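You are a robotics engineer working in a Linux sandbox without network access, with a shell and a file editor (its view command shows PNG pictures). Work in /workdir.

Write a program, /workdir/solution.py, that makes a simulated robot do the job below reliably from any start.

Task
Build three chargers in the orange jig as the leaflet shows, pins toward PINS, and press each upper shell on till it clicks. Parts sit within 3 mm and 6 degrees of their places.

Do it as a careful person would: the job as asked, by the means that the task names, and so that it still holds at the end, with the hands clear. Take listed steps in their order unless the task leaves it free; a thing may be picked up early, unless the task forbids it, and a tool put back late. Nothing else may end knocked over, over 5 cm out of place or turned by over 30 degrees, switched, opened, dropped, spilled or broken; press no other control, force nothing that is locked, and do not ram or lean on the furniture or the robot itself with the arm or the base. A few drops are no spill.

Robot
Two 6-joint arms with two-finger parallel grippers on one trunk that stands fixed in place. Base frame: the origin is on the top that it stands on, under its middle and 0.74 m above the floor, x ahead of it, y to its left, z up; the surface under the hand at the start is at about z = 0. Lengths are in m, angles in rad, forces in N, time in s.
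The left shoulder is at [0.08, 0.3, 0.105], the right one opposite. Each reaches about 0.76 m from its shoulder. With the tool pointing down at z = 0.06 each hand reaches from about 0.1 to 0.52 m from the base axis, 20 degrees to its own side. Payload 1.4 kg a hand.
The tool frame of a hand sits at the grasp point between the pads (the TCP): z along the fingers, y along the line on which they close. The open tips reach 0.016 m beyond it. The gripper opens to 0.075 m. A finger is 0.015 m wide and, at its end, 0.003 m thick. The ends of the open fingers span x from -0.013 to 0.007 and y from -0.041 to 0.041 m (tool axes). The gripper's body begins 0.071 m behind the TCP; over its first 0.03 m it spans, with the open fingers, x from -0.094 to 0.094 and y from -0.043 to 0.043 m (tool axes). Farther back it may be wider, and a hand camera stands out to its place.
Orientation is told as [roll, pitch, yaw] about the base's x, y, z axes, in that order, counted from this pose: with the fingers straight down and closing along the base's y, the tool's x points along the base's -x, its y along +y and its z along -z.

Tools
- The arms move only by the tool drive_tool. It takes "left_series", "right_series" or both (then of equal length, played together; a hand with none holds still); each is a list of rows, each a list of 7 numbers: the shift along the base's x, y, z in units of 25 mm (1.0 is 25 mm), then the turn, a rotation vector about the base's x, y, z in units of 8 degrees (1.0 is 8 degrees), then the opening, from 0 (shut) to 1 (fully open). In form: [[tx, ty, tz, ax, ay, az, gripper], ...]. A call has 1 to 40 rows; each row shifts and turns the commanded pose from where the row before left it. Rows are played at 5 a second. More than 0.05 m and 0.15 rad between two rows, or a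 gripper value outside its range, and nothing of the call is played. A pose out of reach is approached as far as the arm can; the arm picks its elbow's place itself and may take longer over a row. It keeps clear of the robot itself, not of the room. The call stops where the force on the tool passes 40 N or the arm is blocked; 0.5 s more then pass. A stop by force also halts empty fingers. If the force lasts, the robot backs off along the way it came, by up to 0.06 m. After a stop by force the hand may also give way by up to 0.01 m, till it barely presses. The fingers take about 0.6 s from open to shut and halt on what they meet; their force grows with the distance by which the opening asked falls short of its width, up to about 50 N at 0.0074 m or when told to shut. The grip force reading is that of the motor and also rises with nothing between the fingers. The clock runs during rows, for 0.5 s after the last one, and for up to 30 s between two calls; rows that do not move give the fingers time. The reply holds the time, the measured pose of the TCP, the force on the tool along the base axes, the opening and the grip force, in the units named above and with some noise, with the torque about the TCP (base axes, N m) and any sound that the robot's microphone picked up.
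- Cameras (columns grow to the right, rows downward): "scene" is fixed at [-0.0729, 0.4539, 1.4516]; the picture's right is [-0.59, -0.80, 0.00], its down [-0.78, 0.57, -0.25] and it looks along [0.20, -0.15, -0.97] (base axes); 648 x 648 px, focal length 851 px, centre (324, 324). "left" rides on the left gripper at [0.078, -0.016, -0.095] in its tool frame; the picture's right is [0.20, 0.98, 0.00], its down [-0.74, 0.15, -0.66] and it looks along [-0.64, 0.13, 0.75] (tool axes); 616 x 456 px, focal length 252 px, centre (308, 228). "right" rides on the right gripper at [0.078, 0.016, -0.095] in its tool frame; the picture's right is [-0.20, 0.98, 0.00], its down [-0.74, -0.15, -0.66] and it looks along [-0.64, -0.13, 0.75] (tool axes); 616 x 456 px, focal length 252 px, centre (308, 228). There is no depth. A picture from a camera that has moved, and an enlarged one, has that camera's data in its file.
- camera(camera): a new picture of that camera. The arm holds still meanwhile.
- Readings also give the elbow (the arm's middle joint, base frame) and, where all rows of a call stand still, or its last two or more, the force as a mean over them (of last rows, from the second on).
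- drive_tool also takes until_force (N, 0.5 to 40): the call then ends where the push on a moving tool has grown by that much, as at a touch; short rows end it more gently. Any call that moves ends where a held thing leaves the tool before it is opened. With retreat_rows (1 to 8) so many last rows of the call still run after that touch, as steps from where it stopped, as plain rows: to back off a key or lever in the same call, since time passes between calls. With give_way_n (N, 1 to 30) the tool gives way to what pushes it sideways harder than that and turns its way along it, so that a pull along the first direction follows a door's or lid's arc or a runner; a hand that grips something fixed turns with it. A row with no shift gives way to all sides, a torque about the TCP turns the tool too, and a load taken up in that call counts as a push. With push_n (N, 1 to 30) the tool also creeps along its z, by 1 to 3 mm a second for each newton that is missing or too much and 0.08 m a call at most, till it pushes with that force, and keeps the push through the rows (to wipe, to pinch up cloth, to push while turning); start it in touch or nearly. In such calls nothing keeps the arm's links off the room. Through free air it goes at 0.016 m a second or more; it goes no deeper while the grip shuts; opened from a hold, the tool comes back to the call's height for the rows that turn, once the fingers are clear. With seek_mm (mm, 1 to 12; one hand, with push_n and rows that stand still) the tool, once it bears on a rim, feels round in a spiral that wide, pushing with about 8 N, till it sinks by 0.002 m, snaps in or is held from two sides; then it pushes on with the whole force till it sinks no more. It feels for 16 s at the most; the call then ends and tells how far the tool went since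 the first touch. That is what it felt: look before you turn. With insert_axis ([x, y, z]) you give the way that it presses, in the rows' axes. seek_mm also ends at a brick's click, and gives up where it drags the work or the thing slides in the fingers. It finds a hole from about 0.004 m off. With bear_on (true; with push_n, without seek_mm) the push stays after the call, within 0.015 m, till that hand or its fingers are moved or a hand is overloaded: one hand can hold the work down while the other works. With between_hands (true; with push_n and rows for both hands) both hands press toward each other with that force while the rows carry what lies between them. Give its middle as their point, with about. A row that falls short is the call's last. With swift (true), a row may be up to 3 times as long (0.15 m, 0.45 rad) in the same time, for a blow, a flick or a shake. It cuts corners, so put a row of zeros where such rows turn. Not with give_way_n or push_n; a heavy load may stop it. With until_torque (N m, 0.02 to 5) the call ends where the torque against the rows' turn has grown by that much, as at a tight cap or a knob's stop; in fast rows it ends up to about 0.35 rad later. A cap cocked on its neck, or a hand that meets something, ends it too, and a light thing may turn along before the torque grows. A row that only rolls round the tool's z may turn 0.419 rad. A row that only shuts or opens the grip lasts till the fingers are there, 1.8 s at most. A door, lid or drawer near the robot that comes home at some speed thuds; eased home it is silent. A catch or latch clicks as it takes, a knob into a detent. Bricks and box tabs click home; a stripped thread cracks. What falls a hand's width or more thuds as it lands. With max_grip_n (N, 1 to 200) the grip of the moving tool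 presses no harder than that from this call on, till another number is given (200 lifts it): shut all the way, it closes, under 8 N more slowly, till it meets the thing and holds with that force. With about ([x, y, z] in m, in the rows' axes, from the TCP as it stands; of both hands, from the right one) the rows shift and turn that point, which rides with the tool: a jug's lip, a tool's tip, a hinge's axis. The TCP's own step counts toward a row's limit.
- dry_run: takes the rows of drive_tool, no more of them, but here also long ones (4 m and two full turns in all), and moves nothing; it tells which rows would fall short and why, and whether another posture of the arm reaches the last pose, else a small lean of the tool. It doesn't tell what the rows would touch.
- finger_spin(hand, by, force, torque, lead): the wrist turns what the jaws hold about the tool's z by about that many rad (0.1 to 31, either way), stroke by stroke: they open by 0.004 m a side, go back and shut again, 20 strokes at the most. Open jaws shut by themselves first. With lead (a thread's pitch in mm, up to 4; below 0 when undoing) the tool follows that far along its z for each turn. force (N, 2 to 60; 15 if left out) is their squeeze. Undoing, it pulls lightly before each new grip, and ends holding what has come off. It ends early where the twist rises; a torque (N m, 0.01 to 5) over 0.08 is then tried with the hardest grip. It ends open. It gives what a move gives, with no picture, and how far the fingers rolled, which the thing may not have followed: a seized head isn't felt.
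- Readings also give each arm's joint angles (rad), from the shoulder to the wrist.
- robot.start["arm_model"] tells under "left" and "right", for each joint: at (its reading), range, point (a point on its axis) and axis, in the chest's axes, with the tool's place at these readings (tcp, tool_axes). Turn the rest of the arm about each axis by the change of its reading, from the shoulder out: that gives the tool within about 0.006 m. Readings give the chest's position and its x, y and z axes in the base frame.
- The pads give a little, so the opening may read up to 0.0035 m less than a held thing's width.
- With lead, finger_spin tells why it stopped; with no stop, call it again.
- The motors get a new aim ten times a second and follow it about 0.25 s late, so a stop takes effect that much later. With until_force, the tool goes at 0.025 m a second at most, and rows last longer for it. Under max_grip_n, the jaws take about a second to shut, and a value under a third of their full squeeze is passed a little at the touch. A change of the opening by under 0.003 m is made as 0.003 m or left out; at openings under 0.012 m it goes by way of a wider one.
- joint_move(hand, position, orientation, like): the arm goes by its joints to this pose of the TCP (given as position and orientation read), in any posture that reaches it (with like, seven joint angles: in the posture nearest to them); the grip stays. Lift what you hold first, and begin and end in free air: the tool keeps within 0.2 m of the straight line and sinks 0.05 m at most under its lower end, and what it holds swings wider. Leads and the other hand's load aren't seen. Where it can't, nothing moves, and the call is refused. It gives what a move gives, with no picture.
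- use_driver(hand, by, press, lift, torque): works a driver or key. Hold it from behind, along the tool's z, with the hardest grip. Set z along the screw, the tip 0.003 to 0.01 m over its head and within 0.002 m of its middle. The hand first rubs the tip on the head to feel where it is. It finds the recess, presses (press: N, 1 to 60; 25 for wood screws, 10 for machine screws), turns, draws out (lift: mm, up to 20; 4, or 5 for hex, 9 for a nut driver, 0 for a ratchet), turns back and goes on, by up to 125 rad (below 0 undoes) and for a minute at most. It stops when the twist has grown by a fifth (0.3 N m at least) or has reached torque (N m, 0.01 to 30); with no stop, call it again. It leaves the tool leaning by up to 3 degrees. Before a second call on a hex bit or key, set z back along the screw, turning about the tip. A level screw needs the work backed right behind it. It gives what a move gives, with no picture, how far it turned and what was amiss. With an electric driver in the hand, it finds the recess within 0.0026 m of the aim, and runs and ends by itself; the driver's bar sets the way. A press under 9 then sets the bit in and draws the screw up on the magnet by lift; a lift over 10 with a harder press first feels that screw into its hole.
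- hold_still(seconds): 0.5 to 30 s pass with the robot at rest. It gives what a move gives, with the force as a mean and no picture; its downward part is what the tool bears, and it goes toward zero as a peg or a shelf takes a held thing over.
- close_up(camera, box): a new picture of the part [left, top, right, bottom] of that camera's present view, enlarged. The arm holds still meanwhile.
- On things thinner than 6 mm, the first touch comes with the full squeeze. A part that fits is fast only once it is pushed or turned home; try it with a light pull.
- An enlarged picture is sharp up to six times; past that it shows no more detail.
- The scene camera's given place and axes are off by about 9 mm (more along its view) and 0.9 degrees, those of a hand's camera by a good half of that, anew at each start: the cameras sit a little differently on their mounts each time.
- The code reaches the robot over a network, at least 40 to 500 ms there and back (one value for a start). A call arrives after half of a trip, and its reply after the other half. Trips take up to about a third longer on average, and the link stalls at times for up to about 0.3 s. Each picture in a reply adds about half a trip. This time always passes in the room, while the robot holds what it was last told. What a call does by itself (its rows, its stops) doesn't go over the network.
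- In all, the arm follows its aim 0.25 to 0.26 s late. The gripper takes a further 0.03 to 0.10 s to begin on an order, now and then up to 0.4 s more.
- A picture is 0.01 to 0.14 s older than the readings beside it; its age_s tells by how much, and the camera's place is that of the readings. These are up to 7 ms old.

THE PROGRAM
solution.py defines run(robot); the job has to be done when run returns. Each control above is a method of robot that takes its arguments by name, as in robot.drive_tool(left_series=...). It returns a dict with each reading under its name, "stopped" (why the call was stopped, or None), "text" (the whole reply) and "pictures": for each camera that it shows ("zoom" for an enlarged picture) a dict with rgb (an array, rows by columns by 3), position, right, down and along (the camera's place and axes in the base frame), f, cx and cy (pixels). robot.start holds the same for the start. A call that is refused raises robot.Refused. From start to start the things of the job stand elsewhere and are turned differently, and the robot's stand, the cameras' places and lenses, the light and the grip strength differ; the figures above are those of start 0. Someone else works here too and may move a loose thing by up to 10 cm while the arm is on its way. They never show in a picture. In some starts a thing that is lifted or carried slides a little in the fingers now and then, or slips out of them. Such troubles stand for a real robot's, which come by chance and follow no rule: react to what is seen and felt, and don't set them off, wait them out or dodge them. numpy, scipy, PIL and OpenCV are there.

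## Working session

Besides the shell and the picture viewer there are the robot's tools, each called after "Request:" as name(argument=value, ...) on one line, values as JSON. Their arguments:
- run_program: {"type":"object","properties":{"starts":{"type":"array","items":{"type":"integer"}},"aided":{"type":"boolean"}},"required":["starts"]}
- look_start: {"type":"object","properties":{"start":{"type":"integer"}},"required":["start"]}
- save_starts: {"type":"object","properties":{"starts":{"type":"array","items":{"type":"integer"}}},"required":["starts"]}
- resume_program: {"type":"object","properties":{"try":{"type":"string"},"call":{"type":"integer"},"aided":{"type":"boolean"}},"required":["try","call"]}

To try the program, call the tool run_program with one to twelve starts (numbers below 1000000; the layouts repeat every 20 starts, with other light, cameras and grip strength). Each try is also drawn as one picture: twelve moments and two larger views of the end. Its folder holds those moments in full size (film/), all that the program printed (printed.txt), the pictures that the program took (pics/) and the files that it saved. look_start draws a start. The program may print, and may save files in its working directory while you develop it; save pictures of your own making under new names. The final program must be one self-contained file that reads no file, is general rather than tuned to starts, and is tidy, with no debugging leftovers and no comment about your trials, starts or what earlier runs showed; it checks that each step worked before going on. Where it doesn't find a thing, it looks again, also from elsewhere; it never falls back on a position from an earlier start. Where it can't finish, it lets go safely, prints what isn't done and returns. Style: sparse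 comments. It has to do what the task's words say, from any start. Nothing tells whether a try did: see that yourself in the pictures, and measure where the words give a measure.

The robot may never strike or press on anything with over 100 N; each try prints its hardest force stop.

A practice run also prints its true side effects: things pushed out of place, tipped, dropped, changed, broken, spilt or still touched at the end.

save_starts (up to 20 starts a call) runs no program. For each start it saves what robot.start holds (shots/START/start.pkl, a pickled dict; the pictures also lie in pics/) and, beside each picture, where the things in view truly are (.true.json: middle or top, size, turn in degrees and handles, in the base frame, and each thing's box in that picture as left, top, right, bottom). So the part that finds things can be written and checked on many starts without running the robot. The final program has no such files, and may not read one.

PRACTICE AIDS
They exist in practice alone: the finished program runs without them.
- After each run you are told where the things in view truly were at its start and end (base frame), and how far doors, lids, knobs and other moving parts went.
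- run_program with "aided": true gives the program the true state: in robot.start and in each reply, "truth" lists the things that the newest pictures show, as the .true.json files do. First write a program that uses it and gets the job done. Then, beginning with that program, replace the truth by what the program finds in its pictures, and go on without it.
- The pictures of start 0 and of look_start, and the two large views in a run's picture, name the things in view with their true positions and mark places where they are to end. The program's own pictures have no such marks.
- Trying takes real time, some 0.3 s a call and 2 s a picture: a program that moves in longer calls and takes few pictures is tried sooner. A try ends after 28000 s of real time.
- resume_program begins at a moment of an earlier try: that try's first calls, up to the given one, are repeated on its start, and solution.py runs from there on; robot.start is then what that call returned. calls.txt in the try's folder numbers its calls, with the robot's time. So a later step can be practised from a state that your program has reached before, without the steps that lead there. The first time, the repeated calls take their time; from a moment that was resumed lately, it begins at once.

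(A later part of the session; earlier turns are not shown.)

View /workdir/tmp/mo.png

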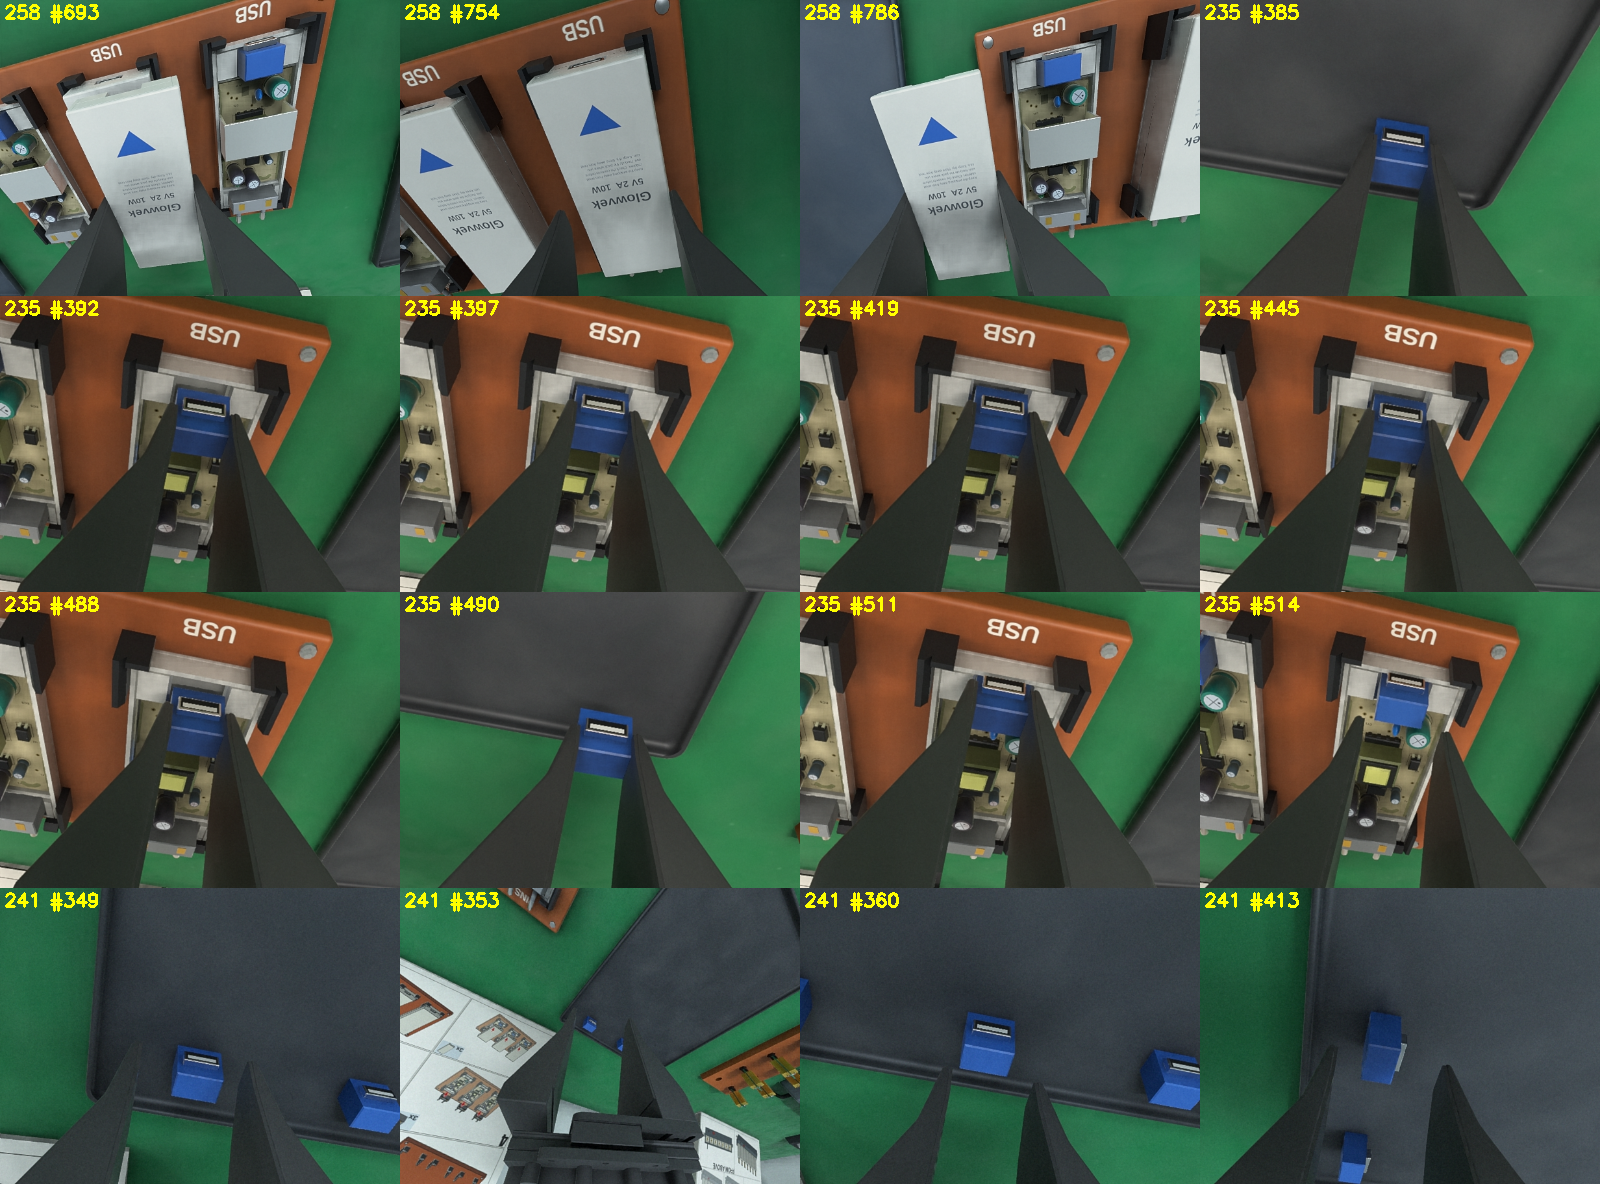

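```bash
cd /workdir && cmp solution.py solution_final_043.py && echo identical; python3 -m py_compile solution.py && echo compiles; wc -l solution.py; grep -nE "open\(|pickle|truth|imwrite|\.save\(|np\.load" solution.py || echo "no file use / no truth"; grep -n "#" solution.py | head -40
```

```text
identical
compiles
1457 solution.py
739:            self.open(opening)
871:    def open(self, opening):
1061:        arm.open(75)
1212:        self.use(arm).open(kind.width + (9 if part.fallen or self.setbacks % 3 else 16))
1234:            arm.open(0)
1243:        arm.open(kind.width + 7)
1375:            arm.open(0)
1379:                arm.open(UPPER.width)
1394:        arm.open(min(75, max(arm.width + 8, arm.opening)))
24:# ---------------------------------------------------------------- geometry
139:# ---------------------------------------------------------------- the things
234:    seat: tuple     # its origin in the lower shell's frame
235:    entry: float    # how far over its seat it may first touch something
236:    drop: float     # how far over its seat it may be let go
237:    tips: tuple     # where the fingertips go
239:    unlike: float   # how much a picture of it may differ from its rough colours
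255:SMALL = (PIN, PORT, SHIELD)   # their distance shows poorly in a picture
263:    home: np.ndarray = None   # where it last stood
281:# ---------------------------------------------------------------- vision
283:# How far a pose may be off in each of its six ways.
289:# How many times more unlike its colours a part may look where there is other reason to expect it.
304:    doubt: np.ndarray   # covariance of a shift and turn in the thing's own frame
305:    share: float        # of the expected edge points, how many were found
403:        # A broken edge shows at its outer line against the background, else at its lower line.
460:            # The errors along one edge are alike, so a long edge counts for less than its points.
588:# ---------------------------------------------------------------- the arms
631:    # Errors of the readings: the base's shift, the tool's shift, the joints' offsets, the joints' play.
876:# ---------------------------------------------------------------- the job
945:    # -- looking
1065:            # Grey parts hardly stand out in a bay, so their empty seats are checked one by one.
1156:    # -- planning
1208:    # -- handling
1324:        # A small part that stands at its entry or in its seat is at a known height.
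```

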